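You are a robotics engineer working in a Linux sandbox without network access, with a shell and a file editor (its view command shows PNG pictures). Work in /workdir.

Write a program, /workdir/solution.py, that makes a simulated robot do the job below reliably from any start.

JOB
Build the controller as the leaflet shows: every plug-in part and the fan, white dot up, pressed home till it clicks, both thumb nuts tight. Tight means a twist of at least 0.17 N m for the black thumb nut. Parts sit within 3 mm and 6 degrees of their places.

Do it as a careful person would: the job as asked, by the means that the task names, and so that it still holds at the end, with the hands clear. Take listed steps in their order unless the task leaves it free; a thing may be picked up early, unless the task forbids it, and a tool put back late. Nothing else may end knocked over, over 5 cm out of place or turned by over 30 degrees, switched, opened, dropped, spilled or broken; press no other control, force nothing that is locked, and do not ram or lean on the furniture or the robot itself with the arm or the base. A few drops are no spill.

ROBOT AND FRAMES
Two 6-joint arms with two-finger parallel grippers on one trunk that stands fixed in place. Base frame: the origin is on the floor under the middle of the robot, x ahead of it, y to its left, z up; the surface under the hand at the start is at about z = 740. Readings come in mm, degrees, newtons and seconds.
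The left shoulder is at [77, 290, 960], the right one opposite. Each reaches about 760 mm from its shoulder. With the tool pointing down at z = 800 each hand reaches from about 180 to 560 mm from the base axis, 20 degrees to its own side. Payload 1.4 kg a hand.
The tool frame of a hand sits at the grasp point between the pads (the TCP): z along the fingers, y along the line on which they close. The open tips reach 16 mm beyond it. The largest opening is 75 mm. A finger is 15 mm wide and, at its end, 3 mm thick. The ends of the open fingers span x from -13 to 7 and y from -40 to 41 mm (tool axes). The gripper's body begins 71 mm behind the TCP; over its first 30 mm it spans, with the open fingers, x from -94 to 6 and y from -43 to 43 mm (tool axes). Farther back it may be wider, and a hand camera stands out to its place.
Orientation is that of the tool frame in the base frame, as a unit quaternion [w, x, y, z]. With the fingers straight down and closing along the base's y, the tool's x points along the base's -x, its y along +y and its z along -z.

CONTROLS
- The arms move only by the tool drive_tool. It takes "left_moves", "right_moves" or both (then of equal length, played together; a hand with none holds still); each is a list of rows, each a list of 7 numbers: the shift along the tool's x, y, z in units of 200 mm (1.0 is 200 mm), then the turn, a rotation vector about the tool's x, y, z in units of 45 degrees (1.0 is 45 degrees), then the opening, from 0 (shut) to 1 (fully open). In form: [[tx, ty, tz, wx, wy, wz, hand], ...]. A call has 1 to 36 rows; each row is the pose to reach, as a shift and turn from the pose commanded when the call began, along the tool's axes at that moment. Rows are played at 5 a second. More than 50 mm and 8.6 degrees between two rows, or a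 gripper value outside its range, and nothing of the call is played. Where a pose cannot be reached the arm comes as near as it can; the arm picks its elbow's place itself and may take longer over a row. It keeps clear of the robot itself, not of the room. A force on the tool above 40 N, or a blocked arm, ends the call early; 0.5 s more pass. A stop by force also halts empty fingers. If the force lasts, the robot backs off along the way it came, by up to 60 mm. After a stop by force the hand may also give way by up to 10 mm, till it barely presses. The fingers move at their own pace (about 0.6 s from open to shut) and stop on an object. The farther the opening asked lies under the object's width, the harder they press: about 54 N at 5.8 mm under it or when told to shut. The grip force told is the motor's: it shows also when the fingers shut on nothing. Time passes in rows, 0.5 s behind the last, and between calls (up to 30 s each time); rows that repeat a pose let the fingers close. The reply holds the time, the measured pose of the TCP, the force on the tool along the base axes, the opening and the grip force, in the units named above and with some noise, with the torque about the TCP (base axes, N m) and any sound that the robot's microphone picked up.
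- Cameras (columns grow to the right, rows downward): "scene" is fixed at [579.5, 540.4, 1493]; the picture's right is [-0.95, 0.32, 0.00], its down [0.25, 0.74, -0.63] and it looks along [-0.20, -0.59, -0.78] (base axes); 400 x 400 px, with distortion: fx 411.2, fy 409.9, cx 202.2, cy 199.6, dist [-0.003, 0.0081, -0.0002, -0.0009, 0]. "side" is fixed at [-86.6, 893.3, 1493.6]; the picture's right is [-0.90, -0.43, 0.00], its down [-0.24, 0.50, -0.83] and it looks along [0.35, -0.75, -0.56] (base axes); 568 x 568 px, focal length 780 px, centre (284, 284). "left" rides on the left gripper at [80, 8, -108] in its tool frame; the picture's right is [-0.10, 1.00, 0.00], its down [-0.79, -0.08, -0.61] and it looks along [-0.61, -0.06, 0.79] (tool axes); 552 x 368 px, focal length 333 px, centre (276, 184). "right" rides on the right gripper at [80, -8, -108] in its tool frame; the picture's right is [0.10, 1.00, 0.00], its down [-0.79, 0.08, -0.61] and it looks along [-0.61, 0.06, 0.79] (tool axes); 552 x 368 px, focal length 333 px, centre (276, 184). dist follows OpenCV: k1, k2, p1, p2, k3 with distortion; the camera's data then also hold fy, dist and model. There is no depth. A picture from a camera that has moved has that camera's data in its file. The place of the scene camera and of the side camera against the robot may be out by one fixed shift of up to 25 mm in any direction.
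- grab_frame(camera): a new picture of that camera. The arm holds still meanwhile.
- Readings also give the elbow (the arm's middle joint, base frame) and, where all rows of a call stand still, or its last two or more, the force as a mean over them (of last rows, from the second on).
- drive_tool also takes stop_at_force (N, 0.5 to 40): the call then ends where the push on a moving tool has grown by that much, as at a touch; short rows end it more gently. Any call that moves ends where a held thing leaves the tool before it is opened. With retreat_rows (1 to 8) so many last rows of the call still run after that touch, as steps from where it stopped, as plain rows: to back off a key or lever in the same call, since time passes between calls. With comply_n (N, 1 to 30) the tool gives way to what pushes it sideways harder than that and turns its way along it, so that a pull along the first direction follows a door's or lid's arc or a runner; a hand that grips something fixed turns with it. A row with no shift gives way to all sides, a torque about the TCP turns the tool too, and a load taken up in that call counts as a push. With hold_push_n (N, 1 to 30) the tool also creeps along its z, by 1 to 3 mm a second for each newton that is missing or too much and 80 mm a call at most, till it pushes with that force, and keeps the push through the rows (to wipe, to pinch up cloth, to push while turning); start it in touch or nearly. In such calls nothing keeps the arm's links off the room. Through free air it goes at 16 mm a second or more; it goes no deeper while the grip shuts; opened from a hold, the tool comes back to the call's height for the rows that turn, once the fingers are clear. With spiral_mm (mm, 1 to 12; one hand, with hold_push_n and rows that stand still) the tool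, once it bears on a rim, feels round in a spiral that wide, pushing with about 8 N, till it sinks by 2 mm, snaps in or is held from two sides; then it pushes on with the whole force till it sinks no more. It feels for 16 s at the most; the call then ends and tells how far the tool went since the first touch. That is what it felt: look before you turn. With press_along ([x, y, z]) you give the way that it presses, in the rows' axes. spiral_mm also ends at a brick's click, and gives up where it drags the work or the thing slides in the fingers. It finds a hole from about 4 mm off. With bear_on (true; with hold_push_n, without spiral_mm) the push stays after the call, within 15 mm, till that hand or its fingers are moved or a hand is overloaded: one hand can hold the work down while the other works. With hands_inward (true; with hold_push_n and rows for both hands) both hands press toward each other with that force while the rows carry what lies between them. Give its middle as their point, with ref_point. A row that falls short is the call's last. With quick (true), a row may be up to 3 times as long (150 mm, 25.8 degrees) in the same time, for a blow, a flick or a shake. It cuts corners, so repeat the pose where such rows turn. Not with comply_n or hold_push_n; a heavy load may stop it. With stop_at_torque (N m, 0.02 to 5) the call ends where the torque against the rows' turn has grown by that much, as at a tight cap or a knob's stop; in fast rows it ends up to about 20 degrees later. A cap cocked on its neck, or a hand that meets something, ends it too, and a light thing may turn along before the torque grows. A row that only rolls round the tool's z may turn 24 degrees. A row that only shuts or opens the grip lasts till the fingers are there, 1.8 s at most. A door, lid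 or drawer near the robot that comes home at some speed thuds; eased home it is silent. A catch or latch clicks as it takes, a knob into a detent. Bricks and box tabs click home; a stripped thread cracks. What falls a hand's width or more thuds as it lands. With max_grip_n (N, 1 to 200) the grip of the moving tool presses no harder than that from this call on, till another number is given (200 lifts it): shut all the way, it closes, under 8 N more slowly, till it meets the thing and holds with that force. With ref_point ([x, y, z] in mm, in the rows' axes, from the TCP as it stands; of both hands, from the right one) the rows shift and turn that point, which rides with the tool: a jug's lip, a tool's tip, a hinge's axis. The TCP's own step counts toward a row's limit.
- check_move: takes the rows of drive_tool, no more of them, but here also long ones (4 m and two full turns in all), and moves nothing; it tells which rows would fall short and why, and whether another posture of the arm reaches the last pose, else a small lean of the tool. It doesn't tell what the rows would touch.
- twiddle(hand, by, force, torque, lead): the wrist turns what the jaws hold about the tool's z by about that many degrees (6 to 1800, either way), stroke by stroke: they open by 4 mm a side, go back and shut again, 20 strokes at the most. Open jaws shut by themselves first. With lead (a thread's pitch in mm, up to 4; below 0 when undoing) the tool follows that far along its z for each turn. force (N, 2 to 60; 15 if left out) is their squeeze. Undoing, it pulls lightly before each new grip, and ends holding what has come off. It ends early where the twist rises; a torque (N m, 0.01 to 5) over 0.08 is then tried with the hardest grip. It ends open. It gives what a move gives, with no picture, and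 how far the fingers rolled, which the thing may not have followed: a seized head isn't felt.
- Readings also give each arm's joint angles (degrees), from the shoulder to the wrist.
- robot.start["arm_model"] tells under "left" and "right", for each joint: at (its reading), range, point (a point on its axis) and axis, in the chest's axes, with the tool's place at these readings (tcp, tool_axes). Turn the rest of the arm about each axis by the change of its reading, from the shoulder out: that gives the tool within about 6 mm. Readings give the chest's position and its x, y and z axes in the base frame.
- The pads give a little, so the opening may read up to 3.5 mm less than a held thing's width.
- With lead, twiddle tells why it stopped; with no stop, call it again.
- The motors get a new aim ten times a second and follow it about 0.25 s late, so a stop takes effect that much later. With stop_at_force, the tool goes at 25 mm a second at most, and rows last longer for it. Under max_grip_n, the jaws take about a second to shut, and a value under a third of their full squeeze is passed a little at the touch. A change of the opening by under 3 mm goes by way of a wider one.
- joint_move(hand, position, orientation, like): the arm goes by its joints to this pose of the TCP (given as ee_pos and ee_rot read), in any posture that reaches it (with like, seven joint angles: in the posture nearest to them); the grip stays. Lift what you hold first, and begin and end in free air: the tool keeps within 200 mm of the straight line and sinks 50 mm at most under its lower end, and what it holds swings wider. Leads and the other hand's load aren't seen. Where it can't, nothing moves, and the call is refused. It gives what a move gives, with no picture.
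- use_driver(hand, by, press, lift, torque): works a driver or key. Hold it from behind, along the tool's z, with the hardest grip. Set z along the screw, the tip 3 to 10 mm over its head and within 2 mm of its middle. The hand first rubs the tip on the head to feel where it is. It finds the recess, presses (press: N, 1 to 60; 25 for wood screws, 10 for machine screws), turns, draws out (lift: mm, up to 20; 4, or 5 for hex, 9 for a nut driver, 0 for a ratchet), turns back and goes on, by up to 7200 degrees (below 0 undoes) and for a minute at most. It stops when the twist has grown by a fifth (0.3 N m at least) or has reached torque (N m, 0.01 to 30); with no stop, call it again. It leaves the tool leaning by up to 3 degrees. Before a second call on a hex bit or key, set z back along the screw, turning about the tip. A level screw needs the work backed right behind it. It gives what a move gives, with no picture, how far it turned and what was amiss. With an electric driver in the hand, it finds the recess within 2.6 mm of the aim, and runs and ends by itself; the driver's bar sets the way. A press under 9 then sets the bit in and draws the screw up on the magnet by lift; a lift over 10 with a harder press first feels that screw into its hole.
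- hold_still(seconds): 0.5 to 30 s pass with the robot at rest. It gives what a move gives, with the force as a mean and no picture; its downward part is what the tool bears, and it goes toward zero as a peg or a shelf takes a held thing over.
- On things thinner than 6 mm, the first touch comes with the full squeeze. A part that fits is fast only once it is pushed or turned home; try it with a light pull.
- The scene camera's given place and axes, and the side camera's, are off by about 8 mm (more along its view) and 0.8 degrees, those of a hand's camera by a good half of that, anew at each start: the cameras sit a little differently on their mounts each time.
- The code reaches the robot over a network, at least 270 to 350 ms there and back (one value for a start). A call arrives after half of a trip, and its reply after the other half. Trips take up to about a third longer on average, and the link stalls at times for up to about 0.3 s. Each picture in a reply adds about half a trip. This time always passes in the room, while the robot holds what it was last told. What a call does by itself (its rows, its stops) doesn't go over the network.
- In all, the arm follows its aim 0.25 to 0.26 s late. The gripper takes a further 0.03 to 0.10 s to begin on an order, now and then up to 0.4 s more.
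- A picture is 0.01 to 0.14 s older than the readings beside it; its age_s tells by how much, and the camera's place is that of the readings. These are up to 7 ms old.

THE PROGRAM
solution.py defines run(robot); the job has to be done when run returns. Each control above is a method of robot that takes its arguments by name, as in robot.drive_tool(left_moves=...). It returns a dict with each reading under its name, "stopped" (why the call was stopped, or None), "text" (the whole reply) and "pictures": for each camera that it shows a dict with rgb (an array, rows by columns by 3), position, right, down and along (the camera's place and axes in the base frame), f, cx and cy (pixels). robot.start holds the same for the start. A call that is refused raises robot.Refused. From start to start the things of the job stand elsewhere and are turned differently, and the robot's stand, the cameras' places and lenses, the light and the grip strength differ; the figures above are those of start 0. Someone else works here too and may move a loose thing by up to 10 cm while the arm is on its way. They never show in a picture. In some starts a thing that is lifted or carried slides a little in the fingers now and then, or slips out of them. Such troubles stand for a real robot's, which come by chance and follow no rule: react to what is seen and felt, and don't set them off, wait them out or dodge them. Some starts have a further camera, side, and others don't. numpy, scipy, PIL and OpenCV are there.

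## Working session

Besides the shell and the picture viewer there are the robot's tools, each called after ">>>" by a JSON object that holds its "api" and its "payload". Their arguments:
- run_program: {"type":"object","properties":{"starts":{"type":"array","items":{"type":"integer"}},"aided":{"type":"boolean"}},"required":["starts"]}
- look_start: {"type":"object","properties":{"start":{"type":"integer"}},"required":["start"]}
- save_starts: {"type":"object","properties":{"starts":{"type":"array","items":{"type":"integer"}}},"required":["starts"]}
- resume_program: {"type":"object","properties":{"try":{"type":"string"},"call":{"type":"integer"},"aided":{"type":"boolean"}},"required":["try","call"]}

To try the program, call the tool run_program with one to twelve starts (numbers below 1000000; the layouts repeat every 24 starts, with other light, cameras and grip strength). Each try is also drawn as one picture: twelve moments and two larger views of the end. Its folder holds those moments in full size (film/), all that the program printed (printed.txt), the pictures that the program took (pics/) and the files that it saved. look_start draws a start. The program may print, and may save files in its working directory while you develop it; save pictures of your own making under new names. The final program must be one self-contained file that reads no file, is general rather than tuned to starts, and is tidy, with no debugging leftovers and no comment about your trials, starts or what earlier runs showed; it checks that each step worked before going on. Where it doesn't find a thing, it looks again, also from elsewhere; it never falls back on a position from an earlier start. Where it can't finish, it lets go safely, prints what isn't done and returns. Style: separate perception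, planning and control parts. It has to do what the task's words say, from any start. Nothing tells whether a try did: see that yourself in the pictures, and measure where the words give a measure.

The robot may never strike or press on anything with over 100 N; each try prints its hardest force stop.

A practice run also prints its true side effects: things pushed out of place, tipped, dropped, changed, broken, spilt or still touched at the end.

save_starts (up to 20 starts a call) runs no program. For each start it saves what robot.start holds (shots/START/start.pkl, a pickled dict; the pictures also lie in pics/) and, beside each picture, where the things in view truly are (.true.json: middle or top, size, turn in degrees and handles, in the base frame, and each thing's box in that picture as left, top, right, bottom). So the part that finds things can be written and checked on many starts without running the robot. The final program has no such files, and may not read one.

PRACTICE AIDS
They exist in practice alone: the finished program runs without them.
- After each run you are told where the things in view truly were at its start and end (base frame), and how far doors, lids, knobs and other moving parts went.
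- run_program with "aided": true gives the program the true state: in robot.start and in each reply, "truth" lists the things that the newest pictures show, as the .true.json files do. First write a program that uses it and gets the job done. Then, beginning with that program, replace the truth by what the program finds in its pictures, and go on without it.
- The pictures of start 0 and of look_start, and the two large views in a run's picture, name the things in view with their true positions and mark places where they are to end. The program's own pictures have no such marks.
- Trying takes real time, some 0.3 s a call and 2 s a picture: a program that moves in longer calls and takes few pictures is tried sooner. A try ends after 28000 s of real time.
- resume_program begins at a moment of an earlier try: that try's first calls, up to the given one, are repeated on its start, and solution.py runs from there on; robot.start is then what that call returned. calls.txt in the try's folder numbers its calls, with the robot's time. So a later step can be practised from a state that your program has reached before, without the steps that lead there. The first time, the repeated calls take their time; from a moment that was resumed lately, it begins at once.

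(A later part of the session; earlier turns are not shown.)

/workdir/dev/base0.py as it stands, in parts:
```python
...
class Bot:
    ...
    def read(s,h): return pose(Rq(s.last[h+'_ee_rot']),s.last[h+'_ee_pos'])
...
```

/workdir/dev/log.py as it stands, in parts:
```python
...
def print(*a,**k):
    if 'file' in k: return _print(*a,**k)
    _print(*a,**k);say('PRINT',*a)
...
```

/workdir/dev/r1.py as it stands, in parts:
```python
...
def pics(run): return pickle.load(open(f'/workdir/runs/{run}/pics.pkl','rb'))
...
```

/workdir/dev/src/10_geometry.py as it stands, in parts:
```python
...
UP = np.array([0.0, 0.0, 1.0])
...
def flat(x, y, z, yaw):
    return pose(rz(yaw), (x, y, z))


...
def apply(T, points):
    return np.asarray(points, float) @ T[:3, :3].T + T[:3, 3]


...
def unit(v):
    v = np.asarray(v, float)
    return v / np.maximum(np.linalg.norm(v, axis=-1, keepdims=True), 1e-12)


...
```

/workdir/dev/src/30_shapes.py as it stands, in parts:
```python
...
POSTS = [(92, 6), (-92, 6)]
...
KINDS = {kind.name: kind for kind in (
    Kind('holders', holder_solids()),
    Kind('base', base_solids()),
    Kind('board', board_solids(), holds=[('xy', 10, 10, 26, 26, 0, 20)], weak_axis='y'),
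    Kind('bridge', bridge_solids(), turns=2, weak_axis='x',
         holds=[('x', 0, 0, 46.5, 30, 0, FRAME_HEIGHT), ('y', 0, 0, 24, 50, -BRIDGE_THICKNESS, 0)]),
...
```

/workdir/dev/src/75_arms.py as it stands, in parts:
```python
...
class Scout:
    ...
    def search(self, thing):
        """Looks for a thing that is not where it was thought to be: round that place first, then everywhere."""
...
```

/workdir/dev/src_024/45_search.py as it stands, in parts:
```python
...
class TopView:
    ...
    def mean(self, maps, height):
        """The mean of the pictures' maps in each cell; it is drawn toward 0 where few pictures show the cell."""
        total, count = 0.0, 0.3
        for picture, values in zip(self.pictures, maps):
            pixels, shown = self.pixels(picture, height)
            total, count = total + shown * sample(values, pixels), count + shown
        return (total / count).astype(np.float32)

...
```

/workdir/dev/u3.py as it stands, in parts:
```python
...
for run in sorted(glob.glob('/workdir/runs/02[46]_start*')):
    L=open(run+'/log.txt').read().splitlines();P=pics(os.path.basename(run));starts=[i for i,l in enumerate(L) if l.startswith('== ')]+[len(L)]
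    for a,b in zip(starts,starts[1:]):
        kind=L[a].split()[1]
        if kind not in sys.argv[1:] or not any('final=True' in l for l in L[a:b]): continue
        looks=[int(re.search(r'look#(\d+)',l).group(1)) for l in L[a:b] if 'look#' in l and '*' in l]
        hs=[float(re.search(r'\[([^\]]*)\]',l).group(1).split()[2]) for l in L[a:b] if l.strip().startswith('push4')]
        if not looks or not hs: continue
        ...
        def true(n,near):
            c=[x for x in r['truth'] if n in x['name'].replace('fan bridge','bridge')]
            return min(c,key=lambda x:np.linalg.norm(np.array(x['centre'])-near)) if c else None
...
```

```bash
cd /workdir; grep -h -i "spiral" runs/01[0156]_start0/printed.txt | cut -c1-330 | head -24; sed -n 10,40p dev/t7.py | cut -c1-260
```

```text
  spiral [-2.86 -2.77 49.25  2.15  0.    0.19] t72 pos[412.8 -76.9 839.5] F[0.3 0.4 4.3] T[-0.26  0.02 -0.08] w25.5 g54.0 stopped in row 5 (right hand): it sank and bears again, or is held from two sides; the commanded pose is now the measured one | right joints allow a turn about the tool's z of: [80.0, -150.0] the right tool w
  spiral [-2.68 -2.19 29.34  3.01  6.07  0.38] t77 pos[413.2 -79.5 819.5] F[ 0.5  0.4 -0.2] T[-0.14 -0.04 -0.04] w25.5 g54.0 stopped in row 5 (right hand): it sank and bears again, or is held from two sides; the commanded pose is now the measured one | right joints allow a turn about the tool's z of: [80.0, -150.0] the right too
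  spiral [-0.83 -0.93  0.33  1.31  0.56 -0.3 ] t84 pos[414.9 -79.1 790.5] F[0.  1.5 3.7] T[-0.38  0.27 -0.07] w25.5 g53.6 stopped in row 5 (right hand): it sank and bears again, or is held from two sides; the commanded pose is now the measured one | right joints allow a turn about the tool's z of: [80.0, -150.0] the right tool w
  spiral [-1.72 -1.4   1.01 -0.39 -0.42  0.09] t99 pos[415.5 -77.4 791.3] F[-2.3 -2.2  1.8] T[ 0.21 -0.14 -0.02] w25.5 g53.8 stopped in row 5 (right hand): it sank and bears again, or is held from two sides; the commanded pose is now the measured one | right joints allow a turn about the tool's z of: [80.0, -150.0] the right too
  spiral [-0.39  0.42 50.22  1.65 -8.16  0.95] t114 pos[416.1 -75.2 840.5] F[-1.9  0.4  1.9] T[-0.2   0.03 -0.01] w25.5 g54.3 stopped in row 5 (right hand): it sank and bears again, or is held from two sides; the commanded pose is now the measured one | right joints allow a turn about the tool's z of: [80.0, -150.0] the right to
  spiral [ -1.27   0.67  43.55   3.06 -11.59   1.06] t123 pos[415.6 -72.9 833.7] F[-0.7  3.3  3.3] T[-0.47  0.03 -0.07] w25.6 g53.7 stopped in row 5 (right hand): it sank and bears again, or is held from two sides; the commanded pose is now the measured one | right joints allow a turn about the tool's z of: [80.0, -160.0] the ri
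  spiral [ -2.79  -0.1   37.64   5.56 -14.55   1.71] t140 pos[413.7 -70.1 827.7] F[-1.1  0.8  1.2] T[-0.2   0.   -0.06] w25.6 g54.2 stopped in row 5 (right hand): it sank and bears again, or is held from two sides; the commanded pose is now the measured one | right joints allow a turn about the tool's z of: [80.0, -160.0] the ri
  spiral [ -1.74  -0.26  33.27   5.23 -15.46   1.57] t157 pos[413.6 -70.8 823.2] F[-2.3  7.1 10.5] T[-0.93 -0.05 -0.28] w25.7 g53.7 None | right joints allow a turn about the tool's z of: [80.0, -160.0] the right tool went since the first touch: [-0.2, 0.8, -2.7]
  spiral [-1.1  -0.6   0.28 -0.   -1.94 -0.11] t174 pos[415.8 -78.6 789.8] F[-0.9 -0.9  0.7] T[ 0.13 -0.09  0.04] w25.5 g54.1 stopped in row 5 (right hand): it sank and bears again, or is held from two sides; the commanded pose is now the measured one | right joints allow a turn about the tool's z of: [80.0, -150.0] the right to
  spiral [ 0.11 -0.31 48.43  0.25 -0.21  0.24] t188 pos[416.2 -79.5 837.4] F[0.9 1.3 1. ] T[-0.2   0.03  0.02] w25.5 g54.1 stopped in row 5 (right hand): it sank and bears again, or is held from two sides; the commanded pose is now the measured one | right joints allow a turn about the tool's z of: [80.0, -150.0] the right tool 
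  spiral [-0.08 -0.31 38.12  1.3  -6.21  0.23] t198 pos[415.6 -77.  827.1] F[-0.9 -0.3  2.8] T[-0.22  0.01 -0.09] w25.5 g54.4 stopped in row 5 (right hand): it sank and bears again, or is held from two sides; the commanded pose is now the measured one | right joints allow a turn about the tool's z of: [80.0, -160.0] the right to
  spiral [-0.69 -0.83 -0.32  0.24  0.47  0.36] t205 pos[415.7 -78.8 788.7] F[-0.5  0.   3.4] T[ 0.12 -0.18  0.06] w25.5 g53.9 stopped in row 5 (right hand): it sank and bears again, or is held from two sides; the commanded pose is now the measured one | right joints allow a turn about the tool's z of: [80.0, -150.0] the right to
  spiral [-0.14  0.84 -2.03  0.76  1.9  -0.44] t263 pos[ 415.3 -161.8  807.6] F[-2.8 -3.1  7.8] T[ 0.29 -0.12  0.03] w12.2 g53.4 None | right joints allow a turn about the tool's z of: [200.0, -40.0] the right tool went since the first touch: [0.1, 0.3, 0.0]
  spiral [-0.38 -1.93 59.36 -0.34 -0.26  0.47] t324 pos[416.1  21.9 870.9] F[-1.7  1.   8.9] T[ 0.01 -0.01  0.04] w12.7 g54.2 None | left joints allow a turn about the tool's z of: [80.0, -160.0] the left tool went since the first touch: [0.9, 0.0, -0.1]
  spiral [-1.49  1.37 46.68 -0.75 -0.1   0.64] t333 pos[419.2  23.7 858.2] F[0.3 0.4 2. ] T[-0.03  0.    0.01] w12.7 g53.9 stopped in row 5 (left hand): it sank and bears again, or is held from two sides; the commanded pose is now the measured one | left joints allow a turn about the tool's z of: [80.0, -160.0] the left tool wen
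  spiral [-1.14  1.2   0.93 -1.68 -0.64  0.78] t342 pos[419.3  23.6 812.4] F[ 0.3 -0.5  2.2] T[ 0.03 -0.02  0.  ] w12.7 g54.1 stopped in row 5 (left hand): it sank and bears again, or is held from two sides; the commanded pose is now the measured one | left joints allow a turn about the tool's z of: [80.0, -160.0] the left tool 
  spiral [ 0.27  0.51 -0.61 -0.2  -0.29  0.06] t757 pos[412.4 -68.1 841. ] F[ 0.2 -0.4  0.8] T[ 0.02 -0.01 -0.03] w39.0 g54.3 stopped in row 5 (right hand): it sank and bears again, or is held from two sides; the commanded pose is now the measured one | right joints allow a turn about the tool's z of: [80.0, -150.0] the right to
  spiral [ 0.95 -0.34 13.41 -0.82  1.11  0.32] t453 pos[ 415.  -160.5  843.6] F[ 0.5 -0.3  5.4] T[ 0.   -0.01 -0.03] w22.3 g53.8 None | right joints allow a turn about the tool's z of: [230.0, -10.0] the right tool went since the first touch: [-0.7, 0.0, 0.0]
  spiral [15.88  8.77  0.99  0.57  0.23 -0.01] t470 pos[ 398.6 -154.7  831. ] F[-0.8  1.5  4.2] T[ 0.    0.01 -0.01] w22.3 g54.0 stopped in row 5 (right hand): it sank and bears again, or is held from two sides; the commanded pose is now the measured one | right joints allow a turn about the tool's z of: [230.0, -10.0] the right
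  spiral [-2.95  1.13  7.28  0.41 -0.14 -0.07] t477 pos[ 417.  -164.5  837.5] F[-2.6 -1.   0.3] T[ 0.09 -0.27  0.01] w22.2 g53.3 stopped in row 5 (right hand): it sank and bears again, or is held from two sides; the commanded pose is now the measured one | right joints allow a turn about the tool's z of: [230.0, -10.0] the right
  spiral [-2.45  2.47  7.29  0.51 -0.35 -0.27] t486 pos[ 415.7 -165.   837.5] F[-1.2 -0.8  2.3] T[ 0.17 -0.2   0.02] w22.2 g53.3 stopped in row 5 (right hand): it sank and bears again, or is held from two sides; the commanded pose is now the measured one | right joints allow a turn about the tool's z of: [230.0, -10.0] the right
  spiral [-2.99  2.5   7.41  0.56 -0.19 -0.53] t504 pos[ 416.  -165.4  837.6] F[1.6 1.5 2.1] T[-0.23  0.09 -0.03] w22.2 g54.4 stopped in row 5 (right hand): it sank and bears again, or is held from two sides; the commanded pose is now the measured one | right joints allow a turn about the tool's z of: [230.0, -10.0] the right to
  spiral [0.78 1.86 6.87 0.51 2.03 0.16] t747 pos[412.6  22.8 843.5] F[1.6 0.3 2.8] T[-0.03 -0.02  0.03] w22.6 g54.3 stopped in row 5 (right hand): it sank and bears again, or is held from two sides; the commanded pose is now the measured one | right joints allow a turn about the tool's z of: [230.0, -10.0] the right tool went s
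    s=resume0(robot);W=s.world;base=W.one('base');nuts=W.of_kind('nut')
    def tell(tag,hand,th,G):
        s.report(tag,hand,th,G)
        T=robot.grab_frame(camera='scene')['truth'];s.truth=T
        x=s.true('nut',G[:3,3]);b=s.true('base',0)
        print('     nut',x and (x['centre'],x['yaw'],x['tilt']),'base',b and (b['centre'],b['yaw']))
    for k,(x,y) in enumerate(POSTS):
        th=nuts.pop();goal=lambda:base.pose@shift(x,y,57.8);tr=s.planner.transfer(th,goal(),25,True);print('== nut',tr.hand,tr.final,tr.grasp[:3,3])
        hand=s.pick(tr)
        G=goal();yaws=np.arange(-360,360,5.);tools=np.array([G@shift(0,0,4)@pose(rz(a))@inv(th.grip) for a in yaws]);ok=np.isfinite(strain(hand.arm.joints_for(tools)))
        runs=[g for g in np.split(np.arange(len(ok)),np.flatnonzero(np.diff(ok))+1) if ok[g[0]]];g=max(runs,key=len);hi,lo=yaws[g[-1]]-5,yaws[g[0]]+5;print('range',lo,hi)
        tool=s.hover(hand,th,goal,18,pose(rz(hi)));G=goal()
        for off in(((2,0,0),(-1,2,0),(0,-2.5,0),(-2,-1,0),(0,0,0)) if k==0 else ((0,0,0),)):
            T=shift(*off)@tool(17.5);hand.line(T);hand.settle(T,1.5);hand.push(5,spiral_mm=4);s.report('spiral',hand,th,G@pose(rz(hi)))
        if (hand.pose@th.grip)[2,3]-G[2,3]>12: peck(s,hand,th,G@pose(rz(hi)),tool,14.5)
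        hand.push(3);tell('on',hand,th,G)
        if (hand.pose@th.grip)[2,3]-G[2,3]>12: return
        grip=th.grip;z=(hand.pose@grip)[2,3]-G[2,3];centre=(inv(G)@hand.pose@grip)[:2,3]
        at=lambda a,z:G@shift(*centre,z)@pose(rz(a))@inv(grip)
        for j in range(16):
            n=int((hi-lo)/8)+1;A=np.linspace(hi,lo,n+1)
            hand.opening=0
            ok=hand.play([hand.reading_at(at(a,z-(hi-a)/360-(1.5 if j==0 else 0))) for a in A[1:]],stop_at_torque=0.12)
            z-=(hi-lo)/360;tell(f'stroke {j} z{z:.1f}',hand,th,G)
            if not ok or hand.width<5: break
            hand.opening=33;B=np.linspace(lo,hi,int((hi-lo)/20)+2)
            rows=[hand.reading_at(at(lo,z))]*2+[hand.reading_at(at(a,z)) for a in B[1:]]
            try: hand.play(rows)
            except robot.Refused as e: print(e);hand.play(rows,quick=True)
            hand.settle(at(hi,z),1);b=twist(inv(at(hi,z))@hand.pose)
            hand.set_opening(0);print('     back',b[:3],'shut',twist(inv(at(hi,z))@hand.pose)[:3],hand.width)
```

```bash
cd /workdir/dev; cat > u4.py <<'EOF'
from r1 import *
rows=[]
for run in sorted(glob.glob('/workdir/runs/02[246]_start*')):
    L=open(run+'/log.txt').read().splitlines();P=pics(os.path.basename(run));starts=[i for i,l in enumerate(L) if l.startswith('== ')]+[len(L)]
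    for a,b in zip(starts,starts[1:]):
        kind=L[a].split()[1]
        if kind not in ('nut','spacer') or not any('final=True' in l for l in L[a:b]): continue
        looks=[int(re.search(r'look#(\d+)',l).group(1)) for l in L[a:b] if 'look#' in l and '*' in l]
        hs=np.array([[float(v) for v in re.search(r'\[([^\]]*)\]',l).group(1).split()] for l in L[a:b] if l.strip().startswith('push4')])
        if not looks or not len(hs): continue
        rim=60.7 if kind=='spacer' else 13.2
        top=hs[np.abs(hs[:,2]-rim)<3.6][:,2] if len(hs) else []
        E=[]
        for k in looks[:5]:
            r=P[k];th={n:T for n,T,h,bb in r['things']};n,T=[(n,T) for n,T,h,bb in r['things'] if h][0]
            def true(n,near):
                c=[x for x in r['truth'] if n in x['name'].replace('fan bridge','bridge')]
                return min(c,key=lambda x:np.linalg.norm(np.array(x['centre'])-near)) if c else None
            x=true(n,T[:3,3]);tb=true('base',T[:3,3])
            if not x or not tb or T[2,3]<800: continue
            e=apply(T,KINDS[n].shape.middle)-x['centre'];B=flat(0,0,0,tb['yaw']);B[:3,3]=tb['centre']-B[:3,:3]@KINDS['base'].shape.middle
            post=min(POSTS,key=lambda p:np.linalg.norm(apply(th['base'],[*p,0])[:2]-T[:2,3]));tp=apply(B,[*post,70])
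            u=unit(T[:3,3]-r['camera'][:3,3]);f=unit(u*[1,1,0]);s=np.cross(UP,f)
            ds=[]
            for m,pts in (('base',[[*post,70]]),('board',[[*post,59.2]]),('bridge',[[92,0,11.7],[-92,0,11.7]])):
                q=min(apply(th[m],pts),key=lambda q:np.linalg.norm(q[:2]-T[:2,3]));d=e-(q-tp);ds.append([d@f,d@s,d[2]])
            E.append(np.r_[np.ravel(ds),u@f/-u[2]])
        if E: rows.append((run[-2:],kind,np.mean(E,0),top[0]-rim if len(top) else np.nan,len(top)))
pickle.dump(rows,open('u4.pkl','wb'))
for kind in ('spacer','nut'):
    A=np.array([np.r_[r[2],r[3]] for r in rows if r[1]==kind]);A=A[np.abs(A[:,:3]).max(1)<8]
    print(kind,len(A),'mean',A[:,:10].mean(0).round(1),'sd',A[:,:9].std(0).round(1))
    print('  mean of landmarks sd',(A[:,:9].reshape(-1,3,3)[:,:3 if kind=='nut' else 2].mean(1)).std(0).round(2))
    print('  corr fwd~z',np.corrcoef(A[:,0],A[:,2])[0,1].round(2),np.polyfit(A[:,2],A[:,0],1).round(2))
for r in rows:
    if r[4]>=2: print(r[0],r[1],r[2].round(1),'dz',round(r[3],1),r[4])
EOF
timeout 500 python3 u4.py
```

```text
spacer 70 mean [ -0.6   0.1   0.5  -0.6   0.1   0.3 -46.5  52.7  54.8   1. ] sd [  1.1   0.6   1.1   1.2   0.6   1.1 144.6  78.1   1.1]
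  mean of landmarks sd [1.12 0.54 1.12]
  corr fwd~z -0.63 [-0.62 -0.32]
nut 69 mean [ 0.2  0.1 -0.2  0.4 -0.2 -0.4  0.2 -0.3 -1.   0.7] sd [1.  0.6 0.7 0.8 0.6 0.6 1.  0.5 0.8]
  mean of landmarks sd [0.68 0.43 0.64]
  corr fwd~z -0.21 [-0.31  0.14]
48 nut [ 1.   0.6 -1.2  0.8  0.  -1.4  0.9 -0.1 -2.   0.7] dz -0.7 2
48 nut [ 3.3 -1.3 -0.6 -0.6 -0.1 -0.8 -0.7 -0.5 -1.4  0.7] dz -0.3 13
49 nut [ 0.6 -0.2 -1.   1.6 -0.4 -0.8  1.8 -0.5 -1.6  0.5] dz -0.4 11
50 spacer [ -0.9   0.2  -0.1  -0.6   0.3  -0.6 -22.7  63.   54.    0.9] dz -1.1 2
51 nut [-1.1  0.3  0.5 -0.  -0.4 -0.  -0.3 -0.7 -0.2  0.7] dz 1.0 2
51 nut [-0.9 -0.4  0.5  0.4 -0.6 -0.  -0.  -0.6 -0.4  0.8] dz 1.0 2
52 nut [ 0.4 -0.7 -0.2  0.4 -0.7  0.   1.  -0.6 -0.3  0.7] dz -0.1 3
53 nut [-0.3 -0.3 -0.4  0.6 -0.3 -0.5  0.5 -0.2 -3.2  0.8] dz -0.2 2
54 nut [ 0.9  0.  -0.4  1.3 -1.2 -0.7  0.9 -0.5 -1.3  0.6] dz 0.5 4
55 spacer [  -1.2   -0.8    1.7   -1.4   -0.5    1.6 -198.4  135.    55.9    1. ] dz 0.6 4
56 spacer [-0.4 -0.1  0.2 -0.4 -0.3 -0.3 54.2 36.8 54.6  0.7] dz -0.5 2
58 spacer [  -0.5    0.1    0.7   -0.7    0.6    0.8 -199.   141.6   54.6    1.1] dz 2.5 9
58 nut [ 1.   0.6 -1.3  1.9 -0.1 -1.1  1.   0.5 -2.4  0.6] dz -0.7 5
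59 spacer [ -2.6  -0.    4.   -3.    0.5   4.  -45.4  50.1  57.9   0.9] dz 3.1 8
60 spacer [  -2.     0.6    1.8   -1.6    0.2    1.7 -226.8   83.8   56.5    0.9] dz -0.4 4
60 nut [ 0.2 -0.   0.4 -0.1  0.2  0.4  0.1 -0.5 -0.9  0.6] dz 0.4 3
61 spacer [ -0.6   0.5   0.4  -0.9   0.    0.2 215.7 103.3  54.7   0.3] dz -1.5 2
61 nut [ 1.1  0.2  0.1  0.9  1.1  0.1  1.6 -0.8 -1.2  0.6] dz -0.4 3
62 spacer [  -3.5    1.1    2.8   -1.7    0.5    3.2 -233.3   86.8   57.7    0.9] dz 1.3 6
63 spacer [  -2.6    0.2    3.8   -2.7    0.3    3.6 -221.8   98.    57.9    0.9] dz 2.7 6
64 spacer [  0.4   0.   -0.7   1.    1.4  -1.1 203.6 127.9  53.8   1. ] dz -1.1 2
66 spacer [ -1.   -0.5   0.7  -1.4  -0.1   0.4  37.8 -56.1  53.7   0.6] dz 1.2 4
68 spacer [  -1.7    1.5    0.7   -2.2    0.9    0.2 -225.4   86.9   55.     0.9] dz -1.2 3
70 nut [ 0.7  0.8 -0.1  1.2 -0.2 -0.6  1.7 -0.3 -0.9  0.7] dz 0.8 11
72 nut [ 0.8  0.2 -0.8  1.3 -0.7 -0.9  1.1 -0.1 -1.2  0.6] dz -0.9 3
73 spacer [  -2.4   -0.3    3.5   -2.8   -0.3    3.  -223.5   92.8   57.7    0.9] dz 2.4 13
79 spacer [ -3.1  -0.1  -0.3  -3.9   1.2  -0.5 -14.3  64.6  54.1   1.6] dz -1.6 8
81 nut [ 2.1  1.8 -0.4  1.9  1.3 -0.5 -3.6 -1.  -1.1  0.6] dz -0.4 17
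81 nut [ 1.8  1.9  0.4  1.6  1.3  0.1 -3.6 -0.9 -0.4  0.6] dz 0.0 3
82 spacer [  0.    0.2  -0.5   0.2   0.2  -0.4  49.9 -39.   54.3   0.9] dz -1.0 2
82 spacer [  -1.1   -0.     1.3   -1.3   -0.2    1.3 -191.4  145.3   55.7    1. ] dz -1.0 12
83 nut [ 3.8  1.  -1.   1.6  0.4 -1.2  1.3  0.3 -1.5  0.6] dz -0.8 27
83 nut [2.9 1.3 0.9 1.1 0.2 0.7 0.4 0.5 0.8 0.6] dz 1.1 14
83 nut [ 0.9 -0.6 -2.1  0.2  1.1 -2.2 -0.5  1.1 -1.9  0.6] dz -1.9 4
```

```bash
cd /workdir/dev; ls; wc -l src/*; cat build.py; cat log.py; cat aid.py
```

```text
aid.py
base0.py
board.pkl
bound.pkl
build.py
cal0.pkl
cal18.pkl
cams.pkl
cov.py
cov2.py
d0.py
d1.py
d2.py
d3.py
d4.py
d5.py
d6.py
e1.py
e2.py
ed.py
fingers.pkl
k0.py
l1.py
lib.py
lib_old.py
log.py
m1.py
m10.py
m11.py
m12.py
m13.py
m14.py
m15.py
m16.py
m2.py
m3.py
m4.py
m5.py
m6.py
m7.py
m8.py
m9.py
mask_005_start0_left.npy
mask_005_start0_right.npy
mask_006_start13_left.npy
mask_006_start13_right.npy
mask_006_start3_left.npy
mask_006_start3_right.npy
n1.py
n2.py
others.pkl
p1.py
p2.py
pr.sh
q1.py
q2.py
q3.py
q4.py
q5.py
q6.py
q7.py
r1.py
r2.py
r3.py
r4.py
r5.py
r6.py
sh.sh
sheet.py
show_truth.py
skip.py
src
src_022
src_024
src_old
t1.py
t10.py
t11.py
t12.py
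t13.py
t2.py
t3.py
t4.py
t5.py
t6.py
t7.py
t8.py
t9.py
tj.py
tr0.py
u1.py
u2.py
u3.py
u4.pkl
u4.py
v1.py
w26.pkl
w30.pkl
w32.pkl
w33.pkl
w34.pkl
w36.pkl
w42.pkl
w43.pkl
w45.pkl
w46.pkl
    12 src/00_head.py
   228 src/10_geometry.py
   100 src/20_arm.py
   128 src/30_shapes.py
   240 src/40_edges.py
   189 src/45_search.py
   202 src/50_world.py
   211 src/55_finder.py
   350 src/60_planning.py
   133 src/70_control.py
   384 src/75_arms.py
    92 src/80_job.py
  2269 total
import sys,glob
s=''.join(open(f).read() for f in sorted(glob.glob('/workdir/dev/src/*.py')))
for t in sys.argv[1:]: s+='\n\n'+open('/workdir/dev/'+t).read()
open('/workdir/solution.py','w').write(s.rstrip()+'\n')
compile(s,'solution','exec');print(len(s.splitlines()),'lines')
import sys, os, traceback
LOG=open('log.txt','w');STATE=dict(calls=0,truth=None,job=None,pics=[],cpu=time.process_time())
def say(*a): print(*a,file=LOG,flush=True)
def short(r,h):
    t=' '.join(l for l in r['text'].splitlines() if not any(l.startswith(k) for k in('left_','right_','chest','clock','truth')))
    t=re.sub(r"(left|right) joints allow a turn about the tool's z of: \[[^]]*\]|stopped in row.*|the (left|right) tool went since the first touch:",'',t)
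    t=re.sub(r'stops so far: \d+, the hardest at','max',t)
    return f"F{np.round(r[h+'_wrist_force']).astype(int)} Tz{r[h+'_ft_torque'][2]} w{r[h+'_grip_width']} {re.sub(r'stopped in row|; the commanded.*','',r['stopped'] or '')} {' '.join(t.split())[:150]}"
def true_of(name,near):
    c=[x for x in STATE['truth'] or [] if kind_of(x)==name]
    return min(c,key=lambda x:np.linalg.norm(np.array(x['centre'])-near)) if c else None
def vs_truth(th,P=None):
    W=STATE['job'].world;P=th.pose if P is None else P;m=apply(P,th.shape.middle);x=true_of(th.kind.name,m)
    if not x: return ''
    return f" [err {(m-x['centre']).round(1)} y{0 if th.kind.round else wrap(yaw_of(P)-x['yaw'],360/len(th.kind.symmetries)):.0f} t{angle_between(P[:3,2],UP):.0f}/{x['tilt']:.0f}]"
def hook(cls,name,before=None,after=None):
    f=getattr(cls,name)
    def g(self,*a,**k):
        if before: before(self,*a,**k)
        r=f(self,*a,**k)
        if after: after(self,r,*a,**k)
        return r
    setattr(cls,name,g)
def _call(s,r,name,**k):
    STATE['calls']+=1
    h='left' if 'left_moves' in k else 'right'
    if (r['stopped'] and 'spiral_mm' not in k) or 'out of reach' in r['text'] or 'thud' in r['text']: say(f'   ! c{STATE["calls"]}',short(r,h))
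hook(Link,'call',after=_call)
def _picture(self,data=None):
    r=self.link.robot.grab_frame(camera=self.name);STATE['calls']+=1;STATE['truth']=r.get('truth');STATE['data']=r['pictures'][self.name]
    return _old_picture(self,STATE['data'])
_old_picture=Hand.picture;Hand.picture=_picture
def _observe(s,fits,p):
    if hasattr(p,'logged'): return
    p.logged=1;load=s.load_of(p.hand)
    d=STATE['data'];STATE['pics'].append(dict(call=STATE['calls'],hand=p.hand,opening=p.opening,camera=p.camera,truth=STATE['truth'],joints=p.joints,eye=s.arms[p.hand].eye,
        data={k:(np.asarray(v) if k!='rgb' else cv2.imencode('.png',np.asarray(v))[1]) for k,v in d.items() if k in('rgb','f','cx','cy','right','down','along','position')},
        things=[(t.kind.name,t.pose if not t.hand else p.camera@inv(s.arms[p.hand].eye)@t.grip,t.hand,t.built_in) for t in s.things]))
    say(f'   look#{len(STATE["pics"])-1} c{STATE["calls"]} {p.hand[0]}',' '.join(f'{"*" if t.hand else ""}{t.kind.name[:3]}{f.support*100:.0f}'+(f'/{f.surprise:.0f}' if f.surprise>9 else '') for t,f in fits.items()),
        vs_truth(load,p.camera@inv(s.arms[p.hand].eye)@load.grip) if load else '')
hook(World,'observe',after=_observe)
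hook(Finder,'identify',after=lambda s,r,pics,kind,pt,lean: lean and say(f'   identify {kind.name} {pt.round()} -> {r.middle.round()} merit {r.merit:.2f} tilt {angle_between(r.pose[:3,2],UP):.0f}'))
hook(Finder,'enter',after=lambda s,r,th,si,p=None: say(f'  enter {th.kind.name} {th.middle.round()} m{si.merit:.2f}',vs_truth(th)))
hook(Scout,'search',before=lambda s,th: say('  SEARCH',th.kind.name),after=lambda s,r,th: say('  search ->',r))
hook(Arms,'calibrate',after=lambda s,r,h: say('eye',h.name,twist(inv(camera_mount(h.name))@h.arm.eye)))
hook(Arms,'go',after=lambda s,r,h,T,o=None: h.miss(T)>10 and say(f'   go miss {h.miss(T):.0f}',T[:3,3].round(),h.joints.round()))
def _pick(s,tr):
    T=tr.thing.pose@tr.approach;say(f'  pick c{STATE["calls"]} {tr.hand} final={tr.final} w{tr.width} at{T[:3,3].round()} lean{angle_between(T[:3,2],-UP):.0f} q{s.world.arms[tr.hand].joints_for(T).round()} grasp{tr.grasp[:3,3].round(1)}'+f' open{tr.opening-tr.width:.0f}'+('' if tr.final else f' to{tr.target[:3,3].round()} tilt{angle_between(tr.target[:3,2],UP):.0f}'))
hook(Fitter,'pick',before=_pick)
hook(World,'take',after=lambda s,r,th,h,found,planned: say(f'   shut w{STATE["job"].arms.hands[h].width} off',twist(found@inv(planned))[:3].round(1),vs_truth(th)))
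def _push(s,r,force,*a,**k):
    J=STATE['job'];th=J.world.load_of(s.name);st=J.open_steps[0]
    if th:
        P=inv(st.goal(J.world))@s.pose@th.grip;say(f'    push{force} c{STATE["calls"]}',P[:3,3].round(1),'' if th.kind.round else f'y{wrap(yaw_of(P),90):.1f}',short(r,s.name))
hook(Hand,'push',after=_push)
def _play(s,r,aims,**k):
    J=STATE['job'];th=J.world.load_of(s.name)
    if th and th.kind.name=='nut' and ('stop_at_torque' in k or (len(aims)==3 and aims[0] is aims[1])):
        P=inv(J.open_steps[0].goal(J.world))@s.pose@th.grip;say(f'    turn{len(aims)}',P[:3,3].round(1),short(s.link.reply,s.name))
hook(Hand,'play',after=_play)
def _mounted(s,r,step,turn):
    say('   left at',twist(inv(step.goal(s.world)@r)@s.thing.pose).round(1),s.thing.confirmed,vs_truth(s.thing))
hook(Fitter,'mount',after=_mounted)
def _freeze(J):
    W=J.world;ix=lambda t:None if t is None else W.things.index(t)
    return dict(cov=W.cov,arms={h:(a.errors,a.eye) for h,a in W.arms.items()},last=W.last_joints,fix=[([(s.corners,s.stuff) for s in sh.solids],T) for sh,T in W.fixtures],
      rests=[(n,T) for n,(sh,T) in zip(('board','bridge'),W.rests)],left=len(J.open_steps),busy=J.arms.busy,hands={h:(x.opening,x.aim) for h,x in J.arms.hands.items()},
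      things=[(t.kind.name,t.pose,t.rows,ix(t.parent),t.seat,t.built_in,t.misses,t.failures) for t in W.things])
def thaw(W,C):
    W.cov,W.last_joints=C['cov'].copy(),dict(C['last'])
    for h,(e,y) in C['arms'].items(): W.arms[h].errors,W.arms[h].eye=e.copy(),y
    W.fixtures=[(Shape([Solid(c[:len(c)//2],c[len(c)//2:],st) for c,st in so]),T) for so,T in C['fix']];W.rests=[(KINDS[n].shape,T) for n,T in C['rests']]
    W.things=[Thing(KINDS[x[0]],x[1]) for x in C['things']]
    for t,x in zip(W.things,C['things']): t.rows,t.parent,t.seat,t.built_in,t.misses,t.failures=x[2],None if x[3] is None else W.things[x[3]],x[4],x[5],x[6],list(x[7])
def _attempt(s,step):
    say(f'== {step.kind.name} c{STATE["calls"]} t{s.arms.link.reply["clock"]:.0f} cpu{time.process_time()-STATE["cpu"]:.0f}')
    pickle.dump(_freeze(s),open(f'state{STATE["calls"]}.pkl','wb'))
hook(Job,'attempt',before=_attempt)
def _init(s,r,robot): STATE['job']=s;STATE['truth']=robot.start.get('truth')
hook(Job,'__init__',after=_init)
if 'RESUME' in globals():
    def _prepare(s):
        C=pickle.load(open(f'/workdir/runs/{RESUME[0]}/state{RESUME[1]}.pkl','rb'));thaw(s.world,C);STATE['calls']=RESUME[1]
        s.open_steps=LEAFLET[-C['left']:];s.arms.busy=C['busy'];s.arms.link.call('hold_still',seconds=.5)
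        for h,(o,a) in C['hands'].items(): s.arms.hands[h].opening,s.arms.hands[h].aim=o,a
    Job.prepare=_prepare
_run=run;_print=print
def print(*a,**k):
    if 'file' in k: return _print(*a,**k)
    _print(*a,**k);say('PRINT',*a)
def run(robot):
    try: _run(robot)
    except Exception: say(traceback.format_exc());_print(traceback.format_exc()[-600:])
    finally:
        say(f'END c{STATE["calls"]} t{STATE["job"].arms.link.reply["clock"]:.0f} cpu{time.process_time()-STATE["cpu"]:.0f}');pickle.dump(STATE['pics'],open('pics.pkl','wb'))
hook(Hand,'set_opening',after=lambda s,r,o,**k: o==0 and not STATE['job'].world.load_of(s.name) and say(f'   close w{s.width}'))
import pickle, time
np.set_printoptions(precision=2, suppress=True, linewidth=170)
NAMES={'fan bridge':'bridge','main board':'board','controller base':'base','thumb nut':'nut','black fan':'fan','terminal':'terminal','processor':'processor','driver':'driver','fuse':'fuse','spacer':'spacer','relay':'relay'}
def kind_of(x): return next((v for n,v in NAMES.items() if n in x['name']),None)
def truth_world(W,T):
    for x in T:
        k=KINDS[kind_of(x)];P=flat(0,0,0,x['yaw']);P[:3,3]=np.array(x['centre'])-P[:3,:3]@k.shape.middle
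        P[2,3]={'board':758.6,'base':755.8,'bridge':760}.get(k.name,740 if x['foot_top_z'][0]<744 else 749)
        W.put(Thing(k,P),P,spread(1,1,.2,.2,.2,.7))
    if W.one('board'):
        b=W.one('board').pose;P=flat(b[0,3]-40,b[1,3]+237,749,-90);W.put(Thing(KINDS['holders'],P),P,spread(2,2,.01,.01,.01,1))
def brief(r,h):
    t=[l for l in r['text'].splitlines() if not any(l.startswith(k) for k in('left_','right_','chest','clock','truth'))]
    return f"t{r['clock']:.0f} pos{np.array(r[h+'_ee_pos'])} F{np.array(r[h+'_wrist_force'])} T{np.array(r[h+'_ft_torque'])} w{r[h+'_grip_width']} g{r[h+'_finger_force']} {r['stopped']} | "+' '.join(t)[:400]
```

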